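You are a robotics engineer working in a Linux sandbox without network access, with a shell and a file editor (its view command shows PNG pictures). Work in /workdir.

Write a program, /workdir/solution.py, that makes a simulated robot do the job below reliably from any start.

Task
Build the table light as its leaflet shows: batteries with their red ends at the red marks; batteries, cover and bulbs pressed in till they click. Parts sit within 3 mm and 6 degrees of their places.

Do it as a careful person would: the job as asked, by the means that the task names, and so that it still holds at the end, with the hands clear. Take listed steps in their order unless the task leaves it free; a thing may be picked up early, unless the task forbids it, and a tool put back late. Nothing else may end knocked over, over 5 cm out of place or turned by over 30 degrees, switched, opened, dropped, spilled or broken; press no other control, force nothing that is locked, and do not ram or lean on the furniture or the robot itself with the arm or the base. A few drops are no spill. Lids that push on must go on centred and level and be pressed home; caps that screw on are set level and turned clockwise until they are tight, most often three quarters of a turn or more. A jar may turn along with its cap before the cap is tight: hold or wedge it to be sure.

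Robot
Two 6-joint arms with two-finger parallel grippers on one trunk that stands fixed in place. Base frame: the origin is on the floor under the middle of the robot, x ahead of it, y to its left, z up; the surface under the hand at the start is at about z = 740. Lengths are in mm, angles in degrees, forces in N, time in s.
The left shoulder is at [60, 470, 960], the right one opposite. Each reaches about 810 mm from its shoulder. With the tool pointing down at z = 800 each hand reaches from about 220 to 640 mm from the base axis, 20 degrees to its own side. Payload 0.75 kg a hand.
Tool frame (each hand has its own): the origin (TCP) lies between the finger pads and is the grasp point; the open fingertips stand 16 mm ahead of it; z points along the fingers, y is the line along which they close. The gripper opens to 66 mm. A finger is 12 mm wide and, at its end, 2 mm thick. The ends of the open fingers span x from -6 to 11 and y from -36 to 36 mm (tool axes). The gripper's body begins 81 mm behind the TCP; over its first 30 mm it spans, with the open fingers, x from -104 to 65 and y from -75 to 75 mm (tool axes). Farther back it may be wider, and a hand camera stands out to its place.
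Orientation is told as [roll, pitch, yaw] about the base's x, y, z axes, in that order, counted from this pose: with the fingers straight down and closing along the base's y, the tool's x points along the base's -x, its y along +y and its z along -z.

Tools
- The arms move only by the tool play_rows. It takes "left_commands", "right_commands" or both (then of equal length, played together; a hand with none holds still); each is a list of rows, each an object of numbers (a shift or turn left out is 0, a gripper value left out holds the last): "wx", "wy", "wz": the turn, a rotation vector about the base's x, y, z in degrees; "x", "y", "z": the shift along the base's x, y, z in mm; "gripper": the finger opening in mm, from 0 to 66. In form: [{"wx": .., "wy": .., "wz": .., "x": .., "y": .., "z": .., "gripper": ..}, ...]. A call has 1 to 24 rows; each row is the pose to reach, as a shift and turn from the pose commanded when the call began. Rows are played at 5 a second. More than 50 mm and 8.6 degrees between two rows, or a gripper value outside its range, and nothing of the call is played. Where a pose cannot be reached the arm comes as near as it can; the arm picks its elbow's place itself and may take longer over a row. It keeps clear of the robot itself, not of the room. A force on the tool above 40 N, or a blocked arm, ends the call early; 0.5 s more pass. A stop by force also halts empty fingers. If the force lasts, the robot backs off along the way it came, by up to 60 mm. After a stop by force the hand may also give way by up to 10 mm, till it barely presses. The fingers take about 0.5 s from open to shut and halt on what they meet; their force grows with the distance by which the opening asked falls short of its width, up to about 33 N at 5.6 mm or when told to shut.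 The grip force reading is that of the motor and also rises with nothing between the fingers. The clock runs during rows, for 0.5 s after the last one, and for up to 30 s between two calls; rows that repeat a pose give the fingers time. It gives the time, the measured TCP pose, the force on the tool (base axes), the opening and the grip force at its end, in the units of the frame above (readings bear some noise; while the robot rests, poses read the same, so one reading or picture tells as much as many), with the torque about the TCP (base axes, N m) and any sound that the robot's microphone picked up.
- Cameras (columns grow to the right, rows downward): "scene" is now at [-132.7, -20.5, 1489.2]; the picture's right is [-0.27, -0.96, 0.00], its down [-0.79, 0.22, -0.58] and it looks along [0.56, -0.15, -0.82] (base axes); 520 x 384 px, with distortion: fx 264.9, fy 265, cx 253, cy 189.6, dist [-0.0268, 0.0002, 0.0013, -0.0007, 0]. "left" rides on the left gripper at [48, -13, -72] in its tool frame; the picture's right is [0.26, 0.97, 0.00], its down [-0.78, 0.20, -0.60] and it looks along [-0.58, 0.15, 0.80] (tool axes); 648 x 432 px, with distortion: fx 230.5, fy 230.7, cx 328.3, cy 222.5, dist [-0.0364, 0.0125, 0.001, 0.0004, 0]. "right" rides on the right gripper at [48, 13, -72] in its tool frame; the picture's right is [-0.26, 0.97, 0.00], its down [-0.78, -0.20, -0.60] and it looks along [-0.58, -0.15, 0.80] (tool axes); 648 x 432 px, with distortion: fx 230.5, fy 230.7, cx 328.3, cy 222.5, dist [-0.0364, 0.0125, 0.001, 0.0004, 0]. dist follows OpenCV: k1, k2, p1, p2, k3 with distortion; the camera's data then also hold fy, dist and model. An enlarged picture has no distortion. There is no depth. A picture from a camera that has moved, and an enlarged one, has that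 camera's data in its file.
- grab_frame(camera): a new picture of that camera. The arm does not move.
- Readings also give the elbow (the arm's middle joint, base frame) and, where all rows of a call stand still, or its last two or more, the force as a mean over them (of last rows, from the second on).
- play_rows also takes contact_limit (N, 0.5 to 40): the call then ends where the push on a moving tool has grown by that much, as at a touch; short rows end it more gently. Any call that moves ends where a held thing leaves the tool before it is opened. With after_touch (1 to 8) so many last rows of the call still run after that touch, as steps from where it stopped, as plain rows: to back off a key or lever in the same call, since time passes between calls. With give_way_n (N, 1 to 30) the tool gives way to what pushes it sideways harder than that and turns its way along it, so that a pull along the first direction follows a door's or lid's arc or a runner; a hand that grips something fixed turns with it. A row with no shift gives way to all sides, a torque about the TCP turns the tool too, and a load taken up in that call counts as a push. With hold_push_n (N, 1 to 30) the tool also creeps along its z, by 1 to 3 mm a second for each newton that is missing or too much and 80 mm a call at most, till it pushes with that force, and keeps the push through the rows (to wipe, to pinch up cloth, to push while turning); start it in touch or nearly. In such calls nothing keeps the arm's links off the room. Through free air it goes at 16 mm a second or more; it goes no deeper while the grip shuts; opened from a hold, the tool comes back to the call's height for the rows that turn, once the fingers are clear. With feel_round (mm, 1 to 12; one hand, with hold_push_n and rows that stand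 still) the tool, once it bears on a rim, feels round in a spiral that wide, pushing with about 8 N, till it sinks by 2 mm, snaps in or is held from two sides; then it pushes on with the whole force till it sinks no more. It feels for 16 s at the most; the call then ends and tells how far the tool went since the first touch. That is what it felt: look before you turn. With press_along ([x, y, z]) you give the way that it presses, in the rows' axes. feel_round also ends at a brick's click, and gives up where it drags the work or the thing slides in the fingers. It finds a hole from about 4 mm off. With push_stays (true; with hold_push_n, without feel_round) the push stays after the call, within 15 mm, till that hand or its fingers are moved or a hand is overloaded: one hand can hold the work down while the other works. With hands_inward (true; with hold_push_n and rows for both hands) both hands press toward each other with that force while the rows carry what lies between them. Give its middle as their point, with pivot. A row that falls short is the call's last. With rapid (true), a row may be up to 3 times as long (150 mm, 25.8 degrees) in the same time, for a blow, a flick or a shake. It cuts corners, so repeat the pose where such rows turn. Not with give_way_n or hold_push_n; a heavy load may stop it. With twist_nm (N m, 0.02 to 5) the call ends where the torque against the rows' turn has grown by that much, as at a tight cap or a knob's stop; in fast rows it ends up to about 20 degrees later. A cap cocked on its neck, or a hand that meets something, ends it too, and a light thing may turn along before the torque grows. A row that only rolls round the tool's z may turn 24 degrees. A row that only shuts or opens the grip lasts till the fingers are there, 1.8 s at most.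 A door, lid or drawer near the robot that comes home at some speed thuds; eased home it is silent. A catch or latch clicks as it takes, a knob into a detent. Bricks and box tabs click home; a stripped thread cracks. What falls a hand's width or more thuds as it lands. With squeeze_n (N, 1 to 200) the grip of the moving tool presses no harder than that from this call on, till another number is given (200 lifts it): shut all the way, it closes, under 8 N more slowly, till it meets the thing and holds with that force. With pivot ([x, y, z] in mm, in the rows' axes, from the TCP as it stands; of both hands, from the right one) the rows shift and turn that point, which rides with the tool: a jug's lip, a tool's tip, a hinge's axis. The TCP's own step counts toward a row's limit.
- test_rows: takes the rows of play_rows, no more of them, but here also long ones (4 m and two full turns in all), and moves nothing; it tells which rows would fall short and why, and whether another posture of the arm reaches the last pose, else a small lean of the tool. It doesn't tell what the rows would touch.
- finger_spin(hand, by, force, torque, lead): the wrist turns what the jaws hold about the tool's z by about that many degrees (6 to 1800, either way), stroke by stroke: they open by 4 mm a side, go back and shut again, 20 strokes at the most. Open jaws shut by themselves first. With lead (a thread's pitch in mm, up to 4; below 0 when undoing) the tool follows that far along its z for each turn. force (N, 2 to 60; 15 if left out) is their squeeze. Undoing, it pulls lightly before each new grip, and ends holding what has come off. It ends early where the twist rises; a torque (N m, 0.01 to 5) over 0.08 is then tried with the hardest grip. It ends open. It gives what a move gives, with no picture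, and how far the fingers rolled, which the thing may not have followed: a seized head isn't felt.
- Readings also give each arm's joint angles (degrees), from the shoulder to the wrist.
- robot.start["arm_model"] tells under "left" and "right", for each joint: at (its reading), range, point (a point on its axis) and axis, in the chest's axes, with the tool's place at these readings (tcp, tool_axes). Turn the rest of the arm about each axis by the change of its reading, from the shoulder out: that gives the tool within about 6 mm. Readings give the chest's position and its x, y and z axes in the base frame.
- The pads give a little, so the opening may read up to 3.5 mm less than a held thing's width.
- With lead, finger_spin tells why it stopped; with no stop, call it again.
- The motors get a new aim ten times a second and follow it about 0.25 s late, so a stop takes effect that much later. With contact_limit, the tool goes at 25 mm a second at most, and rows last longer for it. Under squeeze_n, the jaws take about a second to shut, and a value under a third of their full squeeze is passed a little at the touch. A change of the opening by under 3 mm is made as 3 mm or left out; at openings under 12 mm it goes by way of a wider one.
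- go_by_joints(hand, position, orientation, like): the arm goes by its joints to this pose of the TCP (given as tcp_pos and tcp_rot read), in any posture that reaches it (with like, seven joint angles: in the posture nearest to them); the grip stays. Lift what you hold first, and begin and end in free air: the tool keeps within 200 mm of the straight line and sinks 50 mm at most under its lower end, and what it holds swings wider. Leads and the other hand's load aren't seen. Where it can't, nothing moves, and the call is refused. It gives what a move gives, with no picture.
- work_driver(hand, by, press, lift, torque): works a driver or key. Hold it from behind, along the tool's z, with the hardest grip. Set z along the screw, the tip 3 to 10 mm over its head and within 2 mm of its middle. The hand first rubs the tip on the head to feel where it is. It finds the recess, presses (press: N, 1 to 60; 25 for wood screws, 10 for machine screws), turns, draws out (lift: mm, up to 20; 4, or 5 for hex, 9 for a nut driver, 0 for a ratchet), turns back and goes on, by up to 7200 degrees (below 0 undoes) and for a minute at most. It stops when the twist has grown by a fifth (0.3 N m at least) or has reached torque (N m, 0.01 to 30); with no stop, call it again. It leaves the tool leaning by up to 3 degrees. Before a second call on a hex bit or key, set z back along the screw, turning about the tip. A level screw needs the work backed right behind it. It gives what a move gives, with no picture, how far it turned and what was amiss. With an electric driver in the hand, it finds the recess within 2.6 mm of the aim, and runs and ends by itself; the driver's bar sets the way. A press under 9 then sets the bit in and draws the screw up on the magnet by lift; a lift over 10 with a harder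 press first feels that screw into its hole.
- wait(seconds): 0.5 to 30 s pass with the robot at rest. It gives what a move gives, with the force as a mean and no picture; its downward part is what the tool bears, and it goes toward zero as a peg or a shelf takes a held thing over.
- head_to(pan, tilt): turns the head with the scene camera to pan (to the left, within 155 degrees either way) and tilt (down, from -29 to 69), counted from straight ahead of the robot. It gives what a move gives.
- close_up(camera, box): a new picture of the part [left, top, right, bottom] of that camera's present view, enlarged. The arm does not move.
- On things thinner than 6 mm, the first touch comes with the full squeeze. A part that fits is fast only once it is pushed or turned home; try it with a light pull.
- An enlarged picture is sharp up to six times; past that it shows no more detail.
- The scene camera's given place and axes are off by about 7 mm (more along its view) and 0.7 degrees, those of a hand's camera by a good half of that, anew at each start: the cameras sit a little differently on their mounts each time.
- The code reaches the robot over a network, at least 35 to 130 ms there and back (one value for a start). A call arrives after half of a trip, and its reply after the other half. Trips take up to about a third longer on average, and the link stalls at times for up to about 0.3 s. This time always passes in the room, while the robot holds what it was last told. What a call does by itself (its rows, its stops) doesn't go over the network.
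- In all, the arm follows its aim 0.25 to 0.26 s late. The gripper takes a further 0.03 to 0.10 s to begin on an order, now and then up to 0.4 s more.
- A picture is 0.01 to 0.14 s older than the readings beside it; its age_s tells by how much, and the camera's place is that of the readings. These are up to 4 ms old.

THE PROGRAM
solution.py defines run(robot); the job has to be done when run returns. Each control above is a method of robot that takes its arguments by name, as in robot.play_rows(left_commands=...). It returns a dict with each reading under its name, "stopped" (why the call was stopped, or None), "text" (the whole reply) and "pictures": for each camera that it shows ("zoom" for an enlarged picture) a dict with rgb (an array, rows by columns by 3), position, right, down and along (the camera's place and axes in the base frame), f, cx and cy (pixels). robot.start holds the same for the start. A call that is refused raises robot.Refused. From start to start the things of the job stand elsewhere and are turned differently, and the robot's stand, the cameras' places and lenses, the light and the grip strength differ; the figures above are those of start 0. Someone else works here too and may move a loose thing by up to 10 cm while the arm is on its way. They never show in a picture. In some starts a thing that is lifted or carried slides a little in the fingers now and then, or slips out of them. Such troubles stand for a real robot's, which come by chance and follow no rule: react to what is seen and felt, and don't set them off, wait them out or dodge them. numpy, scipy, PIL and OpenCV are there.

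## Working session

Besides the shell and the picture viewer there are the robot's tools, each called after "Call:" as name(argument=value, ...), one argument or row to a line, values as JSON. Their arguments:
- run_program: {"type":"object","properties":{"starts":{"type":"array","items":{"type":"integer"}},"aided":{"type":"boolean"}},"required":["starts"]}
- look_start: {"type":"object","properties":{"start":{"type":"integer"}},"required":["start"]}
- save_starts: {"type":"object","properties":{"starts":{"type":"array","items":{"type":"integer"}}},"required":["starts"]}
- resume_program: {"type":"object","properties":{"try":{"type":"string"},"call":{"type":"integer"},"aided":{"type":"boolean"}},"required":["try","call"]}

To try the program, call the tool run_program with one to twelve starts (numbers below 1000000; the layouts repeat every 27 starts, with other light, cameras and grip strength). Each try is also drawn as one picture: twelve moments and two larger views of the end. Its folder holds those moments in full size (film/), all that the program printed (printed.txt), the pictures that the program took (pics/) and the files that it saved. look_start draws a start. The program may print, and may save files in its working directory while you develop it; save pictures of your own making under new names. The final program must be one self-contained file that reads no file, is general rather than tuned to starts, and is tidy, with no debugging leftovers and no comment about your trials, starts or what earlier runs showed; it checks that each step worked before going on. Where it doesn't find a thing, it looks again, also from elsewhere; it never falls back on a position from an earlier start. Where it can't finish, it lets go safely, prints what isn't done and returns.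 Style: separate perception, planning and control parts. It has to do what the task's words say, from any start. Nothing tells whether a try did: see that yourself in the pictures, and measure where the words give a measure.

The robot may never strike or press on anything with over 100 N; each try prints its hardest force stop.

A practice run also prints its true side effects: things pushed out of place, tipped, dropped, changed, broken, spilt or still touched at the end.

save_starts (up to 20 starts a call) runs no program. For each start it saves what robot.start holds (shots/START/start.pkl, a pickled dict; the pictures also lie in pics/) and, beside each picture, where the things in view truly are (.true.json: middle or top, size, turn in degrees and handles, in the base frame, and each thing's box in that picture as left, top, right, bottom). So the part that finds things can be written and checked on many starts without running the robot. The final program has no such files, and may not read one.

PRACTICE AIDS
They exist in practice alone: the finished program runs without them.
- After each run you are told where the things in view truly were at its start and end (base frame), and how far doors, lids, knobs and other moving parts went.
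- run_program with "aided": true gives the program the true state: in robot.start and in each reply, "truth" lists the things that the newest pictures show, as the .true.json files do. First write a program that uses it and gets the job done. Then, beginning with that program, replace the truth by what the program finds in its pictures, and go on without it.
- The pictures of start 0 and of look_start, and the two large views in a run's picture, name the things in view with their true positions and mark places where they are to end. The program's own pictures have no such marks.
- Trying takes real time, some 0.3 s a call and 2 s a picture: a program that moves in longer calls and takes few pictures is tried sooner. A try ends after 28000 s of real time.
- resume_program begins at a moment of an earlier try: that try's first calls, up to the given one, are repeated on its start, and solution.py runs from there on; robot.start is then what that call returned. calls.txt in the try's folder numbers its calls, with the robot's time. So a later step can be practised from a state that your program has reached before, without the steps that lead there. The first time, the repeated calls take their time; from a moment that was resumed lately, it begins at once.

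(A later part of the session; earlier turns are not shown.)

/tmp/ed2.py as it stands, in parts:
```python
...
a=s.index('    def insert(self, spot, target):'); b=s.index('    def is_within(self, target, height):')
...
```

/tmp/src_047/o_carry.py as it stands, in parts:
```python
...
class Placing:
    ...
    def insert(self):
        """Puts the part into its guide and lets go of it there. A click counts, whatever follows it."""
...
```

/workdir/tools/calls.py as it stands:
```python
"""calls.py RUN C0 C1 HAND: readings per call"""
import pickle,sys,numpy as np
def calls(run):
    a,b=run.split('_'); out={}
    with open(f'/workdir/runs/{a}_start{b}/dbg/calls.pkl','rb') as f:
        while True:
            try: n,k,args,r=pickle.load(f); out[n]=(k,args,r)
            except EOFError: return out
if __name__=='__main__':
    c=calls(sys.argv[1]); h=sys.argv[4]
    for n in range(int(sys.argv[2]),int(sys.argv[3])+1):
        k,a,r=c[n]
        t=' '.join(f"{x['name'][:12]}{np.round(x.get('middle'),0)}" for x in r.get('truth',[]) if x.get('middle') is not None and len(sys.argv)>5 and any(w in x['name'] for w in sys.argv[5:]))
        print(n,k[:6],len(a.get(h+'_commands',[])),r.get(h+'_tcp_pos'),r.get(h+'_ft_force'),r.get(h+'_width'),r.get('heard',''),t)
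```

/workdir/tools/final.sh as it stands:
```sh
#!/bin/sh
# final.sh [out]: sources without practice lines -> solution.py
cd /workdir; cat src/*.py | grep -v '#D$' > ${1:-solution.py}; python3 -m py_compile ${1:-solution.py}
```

```bash
cd /workdir && grep -n -i -E "thud|snap|not found|slip|lost|say|print|pick |put |stem" runs/047_start226/log.txt | cut -c1-220 | head -60; ls runs/047_start226 | head
```

```text
43:117 c118 177s heard what=snap
50:133 c131 194s heard what=thud, thud
60:156 c148 215s heard what=snap
79:193 c187 261s heard what=snap
82:196 c201 270s MOVE part=stem at=[238 202 778] arm=left cost=0.21 to=[303 -31 752] seat=True
85:203 c205 287s TROUBLE why=stem: not found where it was
88:208 c218 296s search missing={'stem': 1, 'bulb': 1}
91:215 c224 307s search missing={'stem': 1, 'bulb': 1}
102:242 c252 337s search missing={'stem': 1} doubtful=yellow[ 345. -368.]0.45 bulb[201. 118.]0.45
107:255 c262 363s search missing={'stem': 1} doubtful=yellow[ 345. -368.]0.44 bulb[202. 119.]0.49
110:262 c268 382s search missing={'stem': 1} doubtful=bulb[202. 119.]0.49 yellow[ 345. -368.]0.43
113:269 c274 398s search missing={'stem': 1} doubtful=bulb[202. 119.]0.49 yellow[ 345. -368.]0.43
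114:270 c274 398s MOVE part=stem at=[413 156 778] arm=left cost=0.22 to=[303 -31 752] seat=True
136:314 c306 455s MOVE part=stem at=[356 196 789] arm=left cost=0.11 to=[352 -45 752] seat=True
158:355 c334 496s MOVE part=stem at=[327 22 780] arm=right cost=0.21 to=[446 -76 752] seat=True
179:402 c369 545s MOVE part=stem at=[486 268 798] arm=left cost=0.15 to=[398 -61 752] seat=True
210:471 c429 616s search missing={'stem': 1} doubtful=bulb[200. 117.]0.31
215:484 c440 642s search missing={'stem': 1} doubtful=bulb[202. 118.]0.45
219:494 c448 660s search missing={'stem': 1} doubtful=bulb[202. 118.]0.48
223:504 c456 682s search missing={'stem': 1} doubtful=bulb[202. 118.]0.48
234:531 c484 733s search missing={'stem': 1} doubtful=bulb[200. 117.]0.38
dbg
log.txt
pics
printed.txt
solution.py
```

```bash
cd /workdir && sed -n 1,115p runs/047_start226/log.txt | cut -c1-260; cat runs/047_start226/printed.txt | tail -20; cat tools/show.py
```

```text
1 c13 6s wide 
2 c14 6s leaflet reading=(('red', 'yellow', 'green', 'purple', 'blue'), [60.0, 80.0, 100.0, 80.0, 60.0])
5 c16 13s tour hand=left q=[61 25 53 -20.0 106 -88] ok=[True, True, False]
8 c18 16s fingers share=0.91 n=182 off=[2.5 0.2 3.6 0.1 -0.1 0.1]
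11 c20 20s fingers share=0.95 n=364 off=[2.5 0.2 3.6 0.2 -0.1 0.1]
14 c22 23s tour hand=left q=[52 56 28 11.0 78 92] ok=[True, False, False]
17 c24 25s tour hand=left q=[13.0 22 75 26 78 73] ok=[True, False, False]
20 c26 28s tour hand=left q=[27 -25 129 26 64 57] ok=[True, True, False]
23 c28 30s tour hand=left q=[65 38 60 -14.0 56 133] ok=[True, False, False]
26 c30 33s tour hand=left q=[43 -2.0 98 -3.0 67 155] ok=[True, False, False]
29 c33 37s tour hand=right q=[-4.0 19.0 64 14.0 112 47] ok=[True, False, False]
32 c35 40s fingers share=0.97 n=182 off=[-3.0 -1.5 8.3 -0.3 0.2 0.4]
35 c37 45s fingers share=0.99 n=364 off=[-3.0 -1.5 8.3 -0.3 0.2 0.4]
38 c39 49s tour hand=right q=[79 10.0 114 -52 60 -104] ok=[True, True, False]
41 c41 52s tour hand=right q=[10.0 0.0 97 -3.0 69 -153] ok=[True, True, False]
44 c43 55s tour hand=right q=[93 -61 147 -30 96 -95] ok=[True, False, False]
47 c45 57s tour hand=right q=[23 16.0 97 29 60 -153] ok=[True, True, False]
50 c47 60s tour hand=right q=[8.0 2.0 90 0.0 89 -131] ok=[True, True, False]
51 c47 60s search missing={} doubtful=bulb[200. 119.]0.33
54 c50 92s tour hand=left q=[47 2.0 114 21 66 4.0] ok=[]
55 c50 92s search missing={} doubtful=bulb[201. 118.]0.35
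58 c53 105s dragfrom share=0.85 d=[-0.5 0.2 1.5 0.2 0.0 -0.0] at=[438.8 -117 -1.0] to=[378 -80.8 -16.0]
60 c55 108s close k=1 off=[-0.1 -0.8 0.7]
70 c64 117s close k=8 off=[-0.1 -0.2 2.3]
71 c68 121s grip miss=[1.8 1.0 1.7 -0.9 0.1 -1.1] width=20.70 f=[-2.9 -3.0 3.2] ff=33.20
72 c69 124s dragged off=[11.2 -8.5 -1.4 -0.2 -0.1 -1.5] f=[6.9 3.8 -4.5] w=20.70
73 c83 132s base share=0.92 place=[388.8 -88.3 -17.4]
74 c83 132s MOVE part=battery at=[514 156 755] arm=left cost=1.33 to=[330 -98 779] seat=True
77 c85 138s loose share=0.91 n=148 like=0.87
78 c85 138s inspect d=[0.3 2.5 0.5 0.7 -0.7 -0.4] over=-0.89 grip=[-0.0 -110 -0.0] w=14.00 open=26.00 cost=1.38
90 c96 151s close k=8 off=[-0.6 -0.4 2.6]
94 c99 154s close k=3 off=[0.1 0.1 0.7]
95 c100 156s grip miss=[0.3 0.3 0.5 0.2 -0.0 0.4] width=12.90 f=[1.0 -1.3 3.6] ff=33.30
97 c102 158s held share=0.89 n=81 d=[-0.3 0.3 -0.3 -0.5 1.6 -0.1] w=12.90
100 c104 161s held share=0.86 n=79 d=[0.4 -0.1 -0.5 0.0 1.6 -0.1] w=12.90
101 c104 161s guide share=0.90 n=156 d=[1.6 -0.1 0.3 0.2 -0.0 -0.0]
103 c106 163s held share=0.93 n=82 d=[-0.5 0.2 1.2 0.5 -2.5 0.8] w=12.90
104 c106 163s guide share=0.82 n=150 d=[-0.2 -0.1 0.4 0.3 0.1 0.0]
112 c114 171s close k=7 off=[-0.8 0.1 1.2]
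113 c114 171s lined miss=[-0.9 -0.2 12.3 0.6 0.1 0.5] f=[-1.4 5.0 0.4] q=[67.3 57.2 49.5 -14.7 52 49.7]
115 c116 174s enter N=3.00 miss=[-0.1 -2.5 6.1 0.0 -0.3 0.5] f=[0.5 -0.5 5.7] click=0
116 c117 175s enter N=7.00 miss=[0.5 -0.4 2.7 0.7 -0.2 0.5] f=[-2.2 8.1 7.3] click=0
117 c118 177s heard what=snap
118 c118 177s press N=6.60 miss=[0.7 -0.7 1.1 0.7 -0.3 0.5] f=[-2.8 9.3 10.1] click=1 w=12.90
119 c121 181s MOVE part=battery at=[571 91 755] arm=left cost=2.23 to=[386 -115 779] seat=True
122 c123 184s loose share=0.91 n=150 like=0.86
123 c123 184s inspect d=[1.4 1.2 0.4 -0.9 -0.7 0.1] over=-0.51 grip=[-0.0 -130 -0.0] w=14.00 open=26.00 cost=2.26
128 c127 190s close k=2 off=[-0.0 1.0 0.5]
132 c130 193s close k=3 off=[0.4 0.4 0.3]
133 c131 194s heard what=thud, thud
134 c131 194s grip miss=[0.4 0.1 0.3 -0.5 -1.0 0.1] width=12.90 f=[-4.5 1.7 3.3] ff=32.70
136 c133 196s held share=1.00 n=72 d=[-0.5 0.2 -1.2 -0.5 1.4 -0.1] w=12.90
139 c135 201s held share=0.92 n=71 d=[0.1 -0.0 0.2 0.1 0.0 0.0] w=12.90
140 c135 201s guide share=0.92 n=208 d=[-0.1 0.5 0.4 0.1 0.2 -0.0]
142 c137 202s held share=0.85 n=73 d=[0.1 -0.0 -0.2 -0.0 0.2 -0.0] w=12.90
143 c137 202s guide share=0.92 n=225 d=[0.2 -0.4 0.6 0.2 0.2 0.1]
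152 c145 211s close k=8 off=[0.2 0.2 -0.5]
153 c145 211s lined miss=[0.2 0.1 10.7 0.9 0.3 0.1] f=[-3.7 10.3 1.5] q=[70 67.9 35.5 -43 53.5 61.2]
155 c147 213s enter N=3.00 miss=[0.1 -1.1 5.7 0.6 0.2 0.5] f=[-2.4 10.5 4.9] click=0
156 c148 215s heard what=snap
157 c148 215s press N=6.72 miss=[0.1 -0.5 1.1 0.8 0.1 0.7] f=[-1.8 8.3 9.7] click=1 w=12.90
158 c162 223s base share=0.90 place=[389.6 -88.4 -17.4]
159 c162 223s mat name=tray share=0.84 d=[-3.3 -0.8 -0.4]
160 c162 223s MOVE part=cover at=[582 -267 756] arm=right cost=0.51 to=[382 -114 770] seat=True
163 c164 228s loose share=0.68 n=154 like=1.00
164 c164 228s inspect d=[0.5 -0.7 0.2 0.6 1.6 -0.1] over=0.69 grip=[0.0 9.0 0.0] w=29.00 open=41.00 cost=0.61
168 c167 232s close k=1 off=[-1.1 -0.4 -1.7]
172 c170 235s close k=3 off=[1.2 -0.9 0.5]
173 c171 236s grip miss=[1.8 -0.3 0.3 -0.1 0.9 -0.2] width=28.10 f=[-4.5 -2.0 1.0] ff=33.20
175 c173 238s held share=1.00 n=120 d=[0.7 -0.1 -1.0 0.8 0.4 -0.4] w=28.10
178 c176 248s held share=1.00 n=121 d=[0.2 -0.1 0.1 -0.7 -0.6 -0.1] w=28.10
179 c176 248s guide share=0.85 n=162 d=[0.4 0.3 1.2 -0.3 -0.1 -0.3]
181 c178 250s held share=0.98 n=121 d=[0.0 -0.0 -0.2 0.1 -0.1 0.0] w=28.10
182 c178 250s guide share=0.80 n=162 d=[-0.1 0.3 1.3 -0.3 -0.1 -0.0]
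188 c183 255s close k=5 off=[-0.2 -0.1 0.3]
189 c183 255s lined miss=[-0.3 -0.2 14.3 -0.6 0.5 -0.2] f=[3.1 2.9 -2.0] q=[52.1 35.2 88.9 -10.6 55.9 -98.2]
191 c185 258s enter N=3.00 miss=[-0.8 0.7 8.1 -0.6 0.7 -0.3] f=[-3.0 -3.0 0.6] click=0
192 c186 259s press N=6.62 miss=[-0.1 0.5 1.4 -0.7 0.6 -0.3] f=[-3.3 -4.2 9.4] click=0 w=28.10
193 c187 261s heard what=snap
194 c187 261s press N=14.90 miss=[-0.0 0.4 -0.3 -0.8 0.7 -0.3] f=[-3.5 -5.8 18.2] click=1 w=28.10
195 c201 270s base share=0.91 place=[390.3 -88.2 -17.7]
196 c201 270s MOVE part=stem at=[238 202 778] arm=left cost=0.21 to=[303 -31 752] seat=True
199 c203 285s loose share=0.13 n=161 like=0.24
202 c205 287s loose share=0.09 n=158 like=0.18
203 c205 287s TROUBLE why=stem: not found where it was
204 c216 292s base share=0.91 place=[390.2 -88.2 -17.7]
207 c218 296s tour hand=left q=[32 -2.0 118 19.0 71 15.0] ok=[]
208 c218 296s search missing={'stem': 1, 'bulb': 1}
211 c221 302s tour hand=right q=[39 36 62 23 86 41] ok=[]
214 c224 307s tour hand=left q=[14.0 11.0 103 21 63 43] ok=[]
215 c224 307s search missing={'stem': 1, 'bulb': 1}
216 c235 312s base share=0.91 place=[390.2 -88.2 -17.7]
217 c235 312s checkfree name=bulb share=0.61 n=94
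220 c237 318s tour hand=left q=[62 26 52 -24 106 -96] ok=[]
223 c239 320s tour hand=left q=[43 24 64 -14.0 81 -157] ok=[]
226 c241 322s tour hand=left q=[72 -4.0 101 -19.0 77 -150] ok=[]
229 c243 324s tour hand=left q=[55 5.0 90 -19.0 75 -142] ok=[]
232 c246 332s tour hand=right q=[31 12.0 74 -17.0 105 -87] ok=[]
235 c248 334s tour hand=right q=[21 12.0 83 -13.0 81 -141] ok=[]
238 c250 336s tour hand=right q=[37 -12.0 111 -11.0 91 -101] ok=[]
241 c252 337s tour hand=right q=[31 -10.0 107 -17.0 80 -105] ok=[]
242 c252 337s search missing={'stem': 1} doubtful=yellow[ 345. -368.]0.45 bulb[201. 118.]0.45
245 c254 349s tour hand=right q=[19.0 -8.0 116 0.0 73 -96] ok=[]
248 c257 355s tour hand=left q=[46 1.0 115 21 65 3.0] ok=[]
251 c259 358s tour hand=left q=[2.0 31 72 19.0 78 37] ok=[]
254 c262 363s tour hand=right q=[48 18.0 93 24 71 20.0] ok=[]
255 c262 363s search missing={'stem': 1} doubtful=yellow[ 345. -368.]0.44 bulb[202. 119.]0.49
258 c265 378s tour hand=left q=[2.0 -22 138 21 65 7.0] ok=[]
261 c268 382s tour hand=right q=[36 25 82 21 63 57] ok=[]
262 c268 382s search missing={'stem': 1} doubtful=bulb[202. 119.]0.49 yellow[ 345. -368.]0.43
265 c271 393s tour hand=left q=[11.0 32 70 19.0 76 21] ok=[]
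268 c274 398s tour hand=right q=[48 19.0 91 24 72 21] ok=[]
269 c274 398s search missing={'stem': 1} doubtful=bulb[202. 119.]0.49 yellow[ 345. -368.]0.43
270 c274 398s MOVE part=stem at=[413 156 778] arm=left cost=0.22 to=[303 -31 752] seat=True
273 c277 420s loose share=0.86 n=155 like=0.80
stem: not found where it was
"""show.py RUN n1 n2 ...: overlays of noted views -> v/a.png"""
exec(open('/workdir/tools/lib.py').read())
def unpack(fn):
    class U(pickle.Unpickler):
        def persistent_load(s,k): return None if k.startswith('_N') else eval(k,globals())
    return U(open(fn,'rb')).load()
def rundir(r): return (_g.glob(f"/workdir/runs/{r}")+_g.glob(f"/workdir/runs/{r}".replace("_","_start"))+_g.glob(f"/workdir/runs/{r}*"))[0]
def noted(r,n): return unpack(_g.glob(f'{rundir(r)}/dbg/{int(n):04d}_*.pkl')[0])
if __name__=='__main__':
    ims=[]; r=sys.argv[1]; W=int(os.environ.get('W',500))
    for n in sys.argv[2:]:
        if '_' in n: r=n; continue
        D=noted(r,n); v=D['view']; v.rgb=np.clip((v.rgb/255.)**.75*265,0,255).astype(np.uint8)
        im=draw(v,[] if os.environ.get('RAW') else [visible_edges(v,t.shape,t.T,[o for o in D['others'] if o.name!=t.name or t.name=='stem' and np.linalg.norm(o.centre-t.centre)>15]) for t in D['things']],W/v.size[0]); cv2.putText(im,n,(3,14),0,.5,(0,0,255),1); ims.append(im)
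    sheet(ims,min(len(ims),max(1,1500//W)))
def stream(fn):
    with open(fn,'rb') as f:
        while True:
            try: yield pickle.load(f)
            except EOFError: return
```

```bash
cd /workdir && ls runs/047_start226/pics | head -80 | tr '\n' ' '; echo; ls runs/047_start226/dbg | head -120 | tr '\n' ' '; python3 tools/calls.py 047_226 119 135 left 2>&1 | tail -20
```

```text
000_left.json 000_left.png 000_right.json 000_right.png 000_scene.json 000_scene.png 005_scene.json 005_scene.png 006_zoom.json 006_zoom.png 007_zoom.json 007_zoom.png 008_zoom.json 008_zoom.png 009_zoom.json 009_zoom.png 010_zoom.json 010_zoom.png 011_zoom.json 011_zoom.png 012_zoom.json 012_zoom.png 013_zoom.json 013_zoom.png 014_zoom.json 014_zoom.png 015_zoom.json 015_zoom.png 018_zoom.json 018_zoom.png 020_zoom.json 020_zoom.png 023_zoom.json 023_zoom.png 025_zoom.json 025_zoom.png 028_zoom.json 028_zoom.png 030_zoom.json 030_zoom.png 032_zoom.json 032_zoom.png 035_zoom.json 035_zoom.png 038_zoom.json 038_zoom.png 041_zoom.json 041_zoom.png 043_zoom.json 043_zoom.png 046_zoom.json 046_zoom.png 048_zoom.json 048_zoom.png 051_zoom.json 051_zoom.png 053_zoom.json 053_zoom.png 056_zoom.json 056_zoom.png 060_zoom.json 060_zoom.png 064_zoom.json 064_zoom.png 090_scene.json 090_scene.png 091_zoom.json 091_zoom.png 092_zoom.json 092_zoom.png 093_zoom.json 093_zoom.png 094_zoom.json 094_zoom.png 095_zoom.json 095_zoom.png 096_zoom.json 096_zoom.png 097_zoom.json 097_zoom.png 
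0001_wide.pkl 0002_leaflet.pkl 0005_tour.pkl 0008_fingers.pkl 0011_fingers.pkl 0014_tour.pkl 0017_tour.pkl 0020_tour.pkl 0023_tour.pkl 0026_tour.pkl 0029_tour.pkl 0032_fingers.pkl 0035_fingers.pkl 0038_tour.pkl 0041_tour.pkl 0044_tour.pkl 0047_tour.pkl 0050_tour.pkl 0054_tour.pkl 0058_dragfrom.pkl 0073_base.pkl 0077_loose.pkl 0097_held.pkl 0100_held.pkl 0101_guide.pkl 0103_held.pkl 0104_guide.pkl 0122_loose.pkl 0136_held.pkl 0139_held.pkl 0140_guide.pkl 0142_held.pkl 0143_guide.pkl 0158_base.pkl 0163_loose.pkl 0175_held.pkl 0178_held.pkl 0179_guide.pkl 0181_held.pkl 0182_guide.pkl 0195_base.pkl 0199_loose.pkl 0202_loose.pkl 0204_base.pkl 0207_tour.pkl 0211_tour.pkl 0214_tour.pkl 0216_base.pkl 0220_tour.pkl 0223_tour.pkl 0226_tour.pkl 0229_tour.pkl 0232_tour.pkl 0235_tour.pkl 0238_tour.pkl 0241_tour.pkl 0245_tour.pkl 0248_tour.pkl 0251_tour.pkl 0254_tour.pkl 0258_tour.pkl 0261_tour.pkl 0265_tour.pkl 0268_tour.pkl 0273_loose.pkl 0286_held.pkl 0289_held.pkl 0290_guide.pkl 0292_held.pkl 0293_guide.pkl 0307_held.pkl 0308_guide.pkl 0311_loose.pkl 0312_guide.pkl 0317_loose.pkl 0330_held.pkl 0333_held.pkl 0334_guide.pkl 0336_held.pkl 0337_guide.pkl 0348_held.pkl 0349_guide.pkl 0352_loose.pkl 0353_guide.pkl 0358_loose.pkl 0376_held.pkl 0379_held.pkl 0380_guide.pkl 0382_held.pkl 0383_guide.pkl 0395_held.pkl 0396_guide.pkl 0399_loose.pkl 0400_guide.pkl 0405_loose.pkl 0419_held.pkl 0422_held.pkl 0423_guide.pkl 0425_held.pkl 0426_guide.pkl 0438_held.pkl 0439_guide.pkl 0442_loose.pkl 0443_guide.pkl 0445_base.pkl 0449_tour.pkl 0452_tour.pkl 0455_tour.pkl 0458_tour.pkl 0461_tour.pkl 0464_tour.pkl 0467_tour.pkl 0470_tour.pkl 0474_tour.pkl 0477_tour.pkl 0480_tour.pkl 0483_tour.pkl 0487_tour.pkl 0490_tour.pkl 0493_tour.pkl 119 play_r 3 [347.4, -110.8, 793.8] [3.8, -8.0, 2.1] 12.9  
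120 play_r 3 [346.6, -110.2, 794.4] [0.6, -2.0, -1.0] 27.7  
121 play_r 6 [346.2, -101.9, 825.1] [3.8, -9.2, -2.0] 27.7  
122 play_r 10 [564.1, 99.8, 796.9] [-2.7, 1.5, 2.4] 65.9  
123 close_ 0 None None None  
124 play_r 4 [566.8, 94.2, 801.9] [-4.4, 2.6, 1.8] 25.7  
125 play_r 3 [566.0, 82.5, 795.5] [-3.6, 2.6, 1.7] 25.7  
126 play_r 4 [563.2, 89.1, 783.2] [1.5, -0.6, 1.9] 25.7  
127 play_r 2 [562.7, 89.7, 781.1] [-2.6, 1.0, 1.4] 25.7  
128 play_r 3 [560.3, 87.7, 768.0] [-4.0, 1.8, 3.1] 25.7  
129 play_r 2 [560.0, 87.4, 761.5] [-2.9, 2.1, 1.3] 25.7  
130 play_r 2 [559.7, 86.8, 760.4] [-2.6, 2.0, 3.2] 25.7  
131 play_r 3 [559.9, 86.4, 760.4] [-4.5, 1.7, 3.3] 12.9 thud, thud 
132 play_r 7 [567.1, 91.5, 800.3] [1.7, -0.5, -4.1] 12.9  
133 close_ 0 None None None  
134 play_r 18 [391.3, -132.3, 825.4] [0.2, 1.2, 2.0] 12.9  
135 close_ 0 None None None  
```

Call:
look_start(
  start=226,
)

```text
time: 0.0
left_tcp_pos: [350.6, 36.5, 957.3]
left_tcp_rot: [1.1, 0.8, -0.2]
left_ft_force: [0.6, 1.0, 0.4]
left_wrist_torque: [0.02, 0.02, -0.01]
left_width: 65.9
left_finger_force: 0.2
left_joint angles: [56.2, 36.6, 0.0, 55.0, 0.1, 89.8, 55.9]
left_elbow: [186.0, 281.9, 1164.7]
right_tcp_pos: [359.4, -317.8, 1000.2]
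right_tcp_rot: [-0.5, 0.9, 0.2]
right_ft_force: [0.9, -0.4, 0.0]
right_wrist_torque: [0.02, 0.0, 0.01]
right_width: 65.9
right_finger_force: 0.1
right_joint angles: [27.0, -2.6, 0.0, 104.5, -0.1, 79.1, 26.7]
right_elbow: [101.1, -449.1, 1262.1]
chest position: [-0.0, -0.0, 960.0]
chest axes: [[1.0, 0.0004, 0.0], [-0.0004, 1.0, 0.0], [0.0, 0.0, 1.0]]
head pan, tilt: [-4.4, 51.5]
pictures: runs/048_start226/pics/000_scene.png, runs/048_start226/pics/000_right.png, runs/048_start226/pics/000_left.png
```

View /workdir/runs/048_start226/pics/000_scene.png

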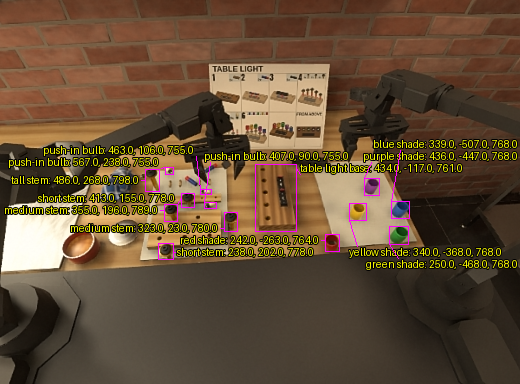

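```bash
cd /workdir && RAW=1 W=750 python3 tools/show.py 047_226 73 158 && ls runs/047_start226/pics | grep scene.png | tr '\n' ' '
```

```text
000_scene.png 005_scene.png 090_scene.png 178_scene.png 220_scene.png 236_scene.png 256_scene.png 444_scene.png 501_scene.png 
```

```bash
cd /workdir && python3 - <<'E'
import cv2, numpy as np
ims=[]
for n in ('000','090','178','236'):
    im=cv2.imread(f'runs/047_start226/pics/{n}_scene.png'); c=im[150:290,110:330]
    c=np.clip((c/255.)**.7*270,0,255).astype(np.uint8)
    c=cv2.resize(c,None,fx=3.3,fy=3.3,interpolation=cv2.INTER_CUBIC); cv2.putText(c,n,(5,20),0,.7,(0,0,255),2); ims.append(c)
cv2.imwrite('v/a.png',np.vstack([np.hstack(ims[:2]),np.hstack(ims[2:])]))
E
```

```text
(no output)
```

View /workdir/v/a.png

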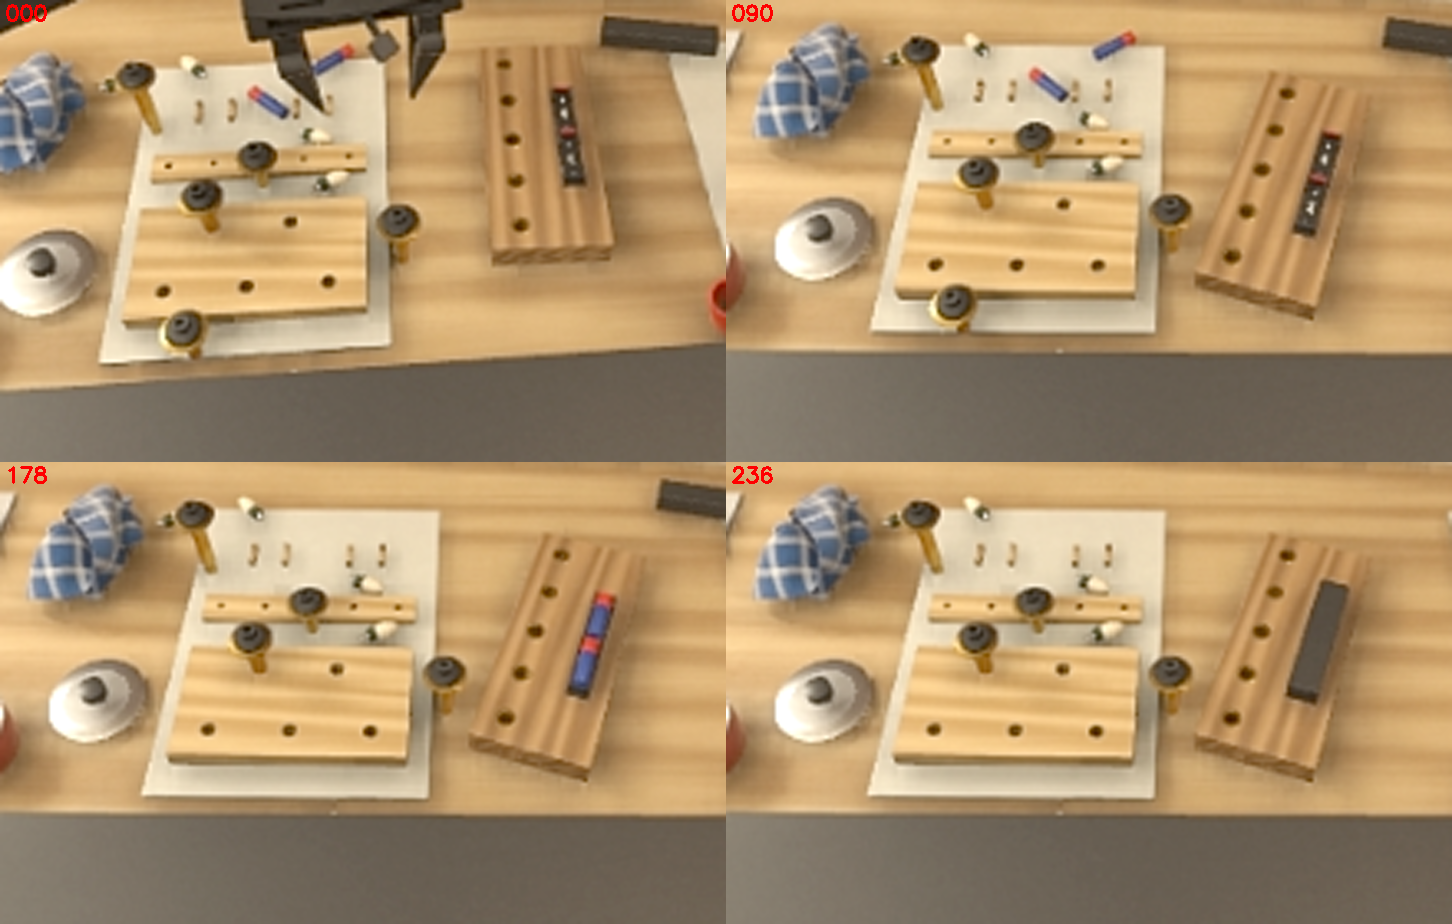

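```bash
cd /workdir && cat tools/calls.py; python3 tools/calls.py 047_226 83 122 left | cut -c1-110; grep -n "class \|def " src/d_arm.py src/j_room.py
```

```text
"""calls.py RUN C0 C1 HAND: readings per call"""
import pickle,sys,numpy as np
def calls(run):
    a,b=run.split('_'); out={}
    with open(f'/workdir/runs/{a}_start{b}/dbg/calls.pkl','rb') as f:
        while True:
            try: n,k,args,r=pickle.load(f); out[n]=(k,args,r)
            except EOFError: return out
if __name__=='__main__':
    c=calls(sys.argv[1]); h=sys.argv[4]
    for n in range(int(sys.argv[2]),int(sys.argv[3])+1):
        k,a,r=c[n]
        t=' '.join(f"{x['name'][:12]}{np.round(x.get('middle'),0)}" for x in r.get('truth',[]) if x.get('middle') is not None and len(sys.argv)>5 and any(w in x['name'] for w in sys.argv[5:]))
        print(n,k[:6],len(a.get(h+'_commands',[])),r.get(h+'_tcp_pos'),r.get(h+'_ft_force'),r.get(h+'_width'),r.get('heard',''),t)
83 close_ 0 None None None  
84 play_r 14 [509.3, 143.8, 811.4] [1.0, -1.4, 1.1] 65.9  
85 close_ 0 None None None  
86 play_r 4 [512.0, 150.0, 809.7] [0.2, -1.1, -0.1] 26.1  
87 play_r 2 [515.3, 151.3, 799.4] [1.6, -0.9, 1.8] 26.1  
88 play_r 3 [514.3, 152.2, 793.1] [-1.3, 1.3, 1.7] 26.1  
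89 play_r 2 [514.5, 148.2, 792.3] [-6.1, 6.1, 1.2] 26.1  
90 play_r 3 [513.2, 148.9, 792.5] [-3.1, 2.2, -1.0] 26.1  
91 play_r 2 [514.3, 148.4, 792.5] [0.3, -0.9, 0.4] 26.1  
92 play_r 2 [513.8, 149.1, 792.7] [-0.2, 0.4, -0.2] 26.1  
93 play_r 2 [513.8, 149.0, 792.7] [0.7, 0.1, 0.0] 26.1  
94 play_r 2 [513.7, 149.1, 792.9] [-0.4, 0.1, -0.6] 26.1  
95 play_r 2 [513.7, 149.2, 793.0] [-1.9, 3.1, 0.2] 26.1  
96 play_r 2 [513.7, 149.1, 793.1] [-1.5, 2.2, -0.2] 26.1  
97 play_r 4 [514.5, 148.7, 780.4] [0.2, -1.7, 1.4] 26.1  
98 play_r 2 [514.1, 149.0, 774.2] [0.9, -0.5, 1.4] 26.1  
99 play_r 2 [514.0, 149.3, 770.0] [0.9, -0.3, 1.5] 26.1  
100 play_r 3 [514.2, 149.5, 769.9] [1.0, -1.3, 3.6] 12.9  
101 play_r 7 [513.6, 149.5, 812.7] [0.1, -1.2, -3.0] 12.9  
102 close_ 0 None None None  
103 play_r 13 [344.1, -111.6, 825.5] [-3.5, 8.0, 0.6] 12.9  
104 close_ 0 None None None  
105 play_r 3 [346.6, -109.0, 812.4] [0.7, 0.0, 1.8] 12.9  
106 close_ 0 None None None  
107 play_r 2 [349.2, -110.1, 811.2] [-3.0, 9.0, 1.5] 12.9  
108 play_r 3 [349.3, -110.4, 808.0] [-3.2, 7.8, 1.4] 12.9  
109 play_r 2 [346.8, -111.3, 805.2] [-2.5, 6.7, 1.2] 12.9  
110 play_r 2 [346.3, -110.1, 804.5] [-1.7, 3.8, -1.1] 12.9  
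111 play_r 2 [346.2, -110.1, 804.6] [0.2, -0.2, -1.1] 12.9  
112 play_r 2 [346.1, -109.9, 804.7] [-1.4, 7.2, -1.1] 12.9  
113 play_r 2 [346.1, -110.1, 804.9] [-1.9, 5.4, -0.4] 12.9  
114 play_r 2 [346.3, -110.2, 805.0] [-1.4, 5.0, 0.4] 12.9  
115 play_r 3 [346.5, -111.8, 801.1] [-4.3, 9.6, 1.9] 12.9  
116 play_r 4 [346.7, -112.6, 799.0] [0.5, -0.5, 5.7] 12.9  
117 play_r 4 [347.4, -110.6, 795.6] [-2.2, 8.1, 7.3] 12.9  
118 play_r 4 [347.6, -110.9, 794.0] [-2.8, 9.3, 10.1] 12.9 snap 
119 play_r 3 [347.4, -110.8, 793.8] [3.8, -8.0, 2.1] 12.9  
120 play_r 3 [346.6, -110.2, 794.4] [0.6, -2.0, -1.0] 27.7  
121 play_r 6 [346.2, -101.9, 825.1] [3.8, -9.2, -2.0] 27.7  
122 play_r 10 [564.1, 99.8, 796.9] [-2.7, 1.5, 2.4] 65.9  
src/d_arm.py:23:def about(axis, angles):
src/d_arm.py:35:def links(hand, q):
src/d_arm.py:48:def forward(hand, q):
src/d_arm.py:52:def jacobian(hand, q, point):
src/d_arm.py:59:def inverse(hand, T):
src/d_arm.py:76:def joint_room(q):
src/d_arm.py:81:def sharpened(hand, q, T):
src/d_arm.py:88:def read_posture(reply, hand):
src/d_arm.py:103:def finger_solid(sections, swell=0.0):
src/d_arm.py:118:def jaws_shape():
src/d_arm.py:133:def gripper_skin(opening):
src/d_arm.py:140:def finger_blinds(mount, opening):
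src/j_room.py:13:def block(name, xs, ys, zs, T=np.eye(4), berth=0.0, care=1.0):
src/j_room.py:23:def arm_points(arm, postures, opening, load=None):
src/j_room.py:34:def gaps(points, pads, things):
src/j_room.py:49:def arm_gaps(arm, postures, opening, things, load=None):
src/j_room.py:60:def crowding(room, things):
src/j_room.py:67:def in_steps(hand, postures, mm, degrees):
src/j_room.py:83:def raised(arm, q, height):
src/j_room.py:94:def route(arm, goal, things, opening, load=None):
src/j_room.py:117:def viewpoints(arm, target, distance, lean):
src/j_room.py:127:def in_sight(arm, postures, points, opening):
```

```bash
cd /workdir && python3 - <<'E'
import sys; sys.path.insert(0,'tools')
from calls import calls
import numpy as np
c=calls('047_226')
for n in range(1,175):
    if n not in c: continue
    k,a,r=c[n]
    t=[(x['name'][:12],np.round(x.get('middle'),0).tolist()) for x in r.get('truth',[]) if 'short' in x['name'] and x.get('middle') is not None]
    if t: print(n,k,r.get('time'),t)
for n in (118,122,125,128,131):
    k,a,r=c[n]; print(n,r.get('left_elbow'),r.get('left_tcp_rot'),r.get('left_joint angles'),r.get('right_tcp_pos'))
E
```

```text
118 [171.0, 205.1, 1066.3] [-6.3, -24.3, -23.3] [67.3, 58.5, 0.0, 49.3, -15.3, 51.0, 50.0] [203.0, -640.6, 1088.3]
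122 [288.9, 338.0, 1113.0] [-3.4, -38.1, -58.3] [30.0, 48.8, 0.0, 73.3, 41.2, 31.5, -60.3] [202.9, -640.6, 1088.5]
125 [290.1, 331.0, 1104.8] [-2.3, -40.4, -60.1] [31.2, 50.4, 0.0, 71.3, 43.9, 30.0, -62.9] [202.9, -640.6, 1088.5]
128 [294.8, 329.1, 1096.0] [-2.5, -40.6, -59.8] [31.0, 52.3, 0.0, 73.8, 50.5, 27.1, -70.3] [202.8, -640.7, 1088.6]
131 [296.2, 327.2, 1092.0] [-2.6, -40.9, -59.5] [31.1, 53.2, 0.0, 73.7, 52.4, 26.3, -72.0] [202.8, -640.7, 1088.6]
```

```bash
cd /workdir && tools/final.sh && python3 tools/lint.py solution.py; wc solution.py; awk 'length>125' solution.py | wc -l; grep -n -i -E "truth|aided|open\(|pickle|imwrite|#D|dbg|debug|start [0-9]|trial|\brun[s]? [0-9]" solution.py | head -20; grep -n "^import\|^from" solution.py; grep -c "print(" solution.py; cp solution.py /tmp/solution_049.py; rm -rf /tmp/src_049; cp -r src /tmp/src_049
```

```text
UNUSED def run 3525
  3532  21791 178780 solution.py
0
12:from collections import Counter
13:from contextlib import suppress
15:import cv2
16:import numpy as np
17:from scipy.linalg import block_diag
18:from scipy.optimize import linear_sum_assignment
19:from scipy.spatial import ConvexHull, cKDTree
20:from scipy.spatial.transform import Rotation
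9
```

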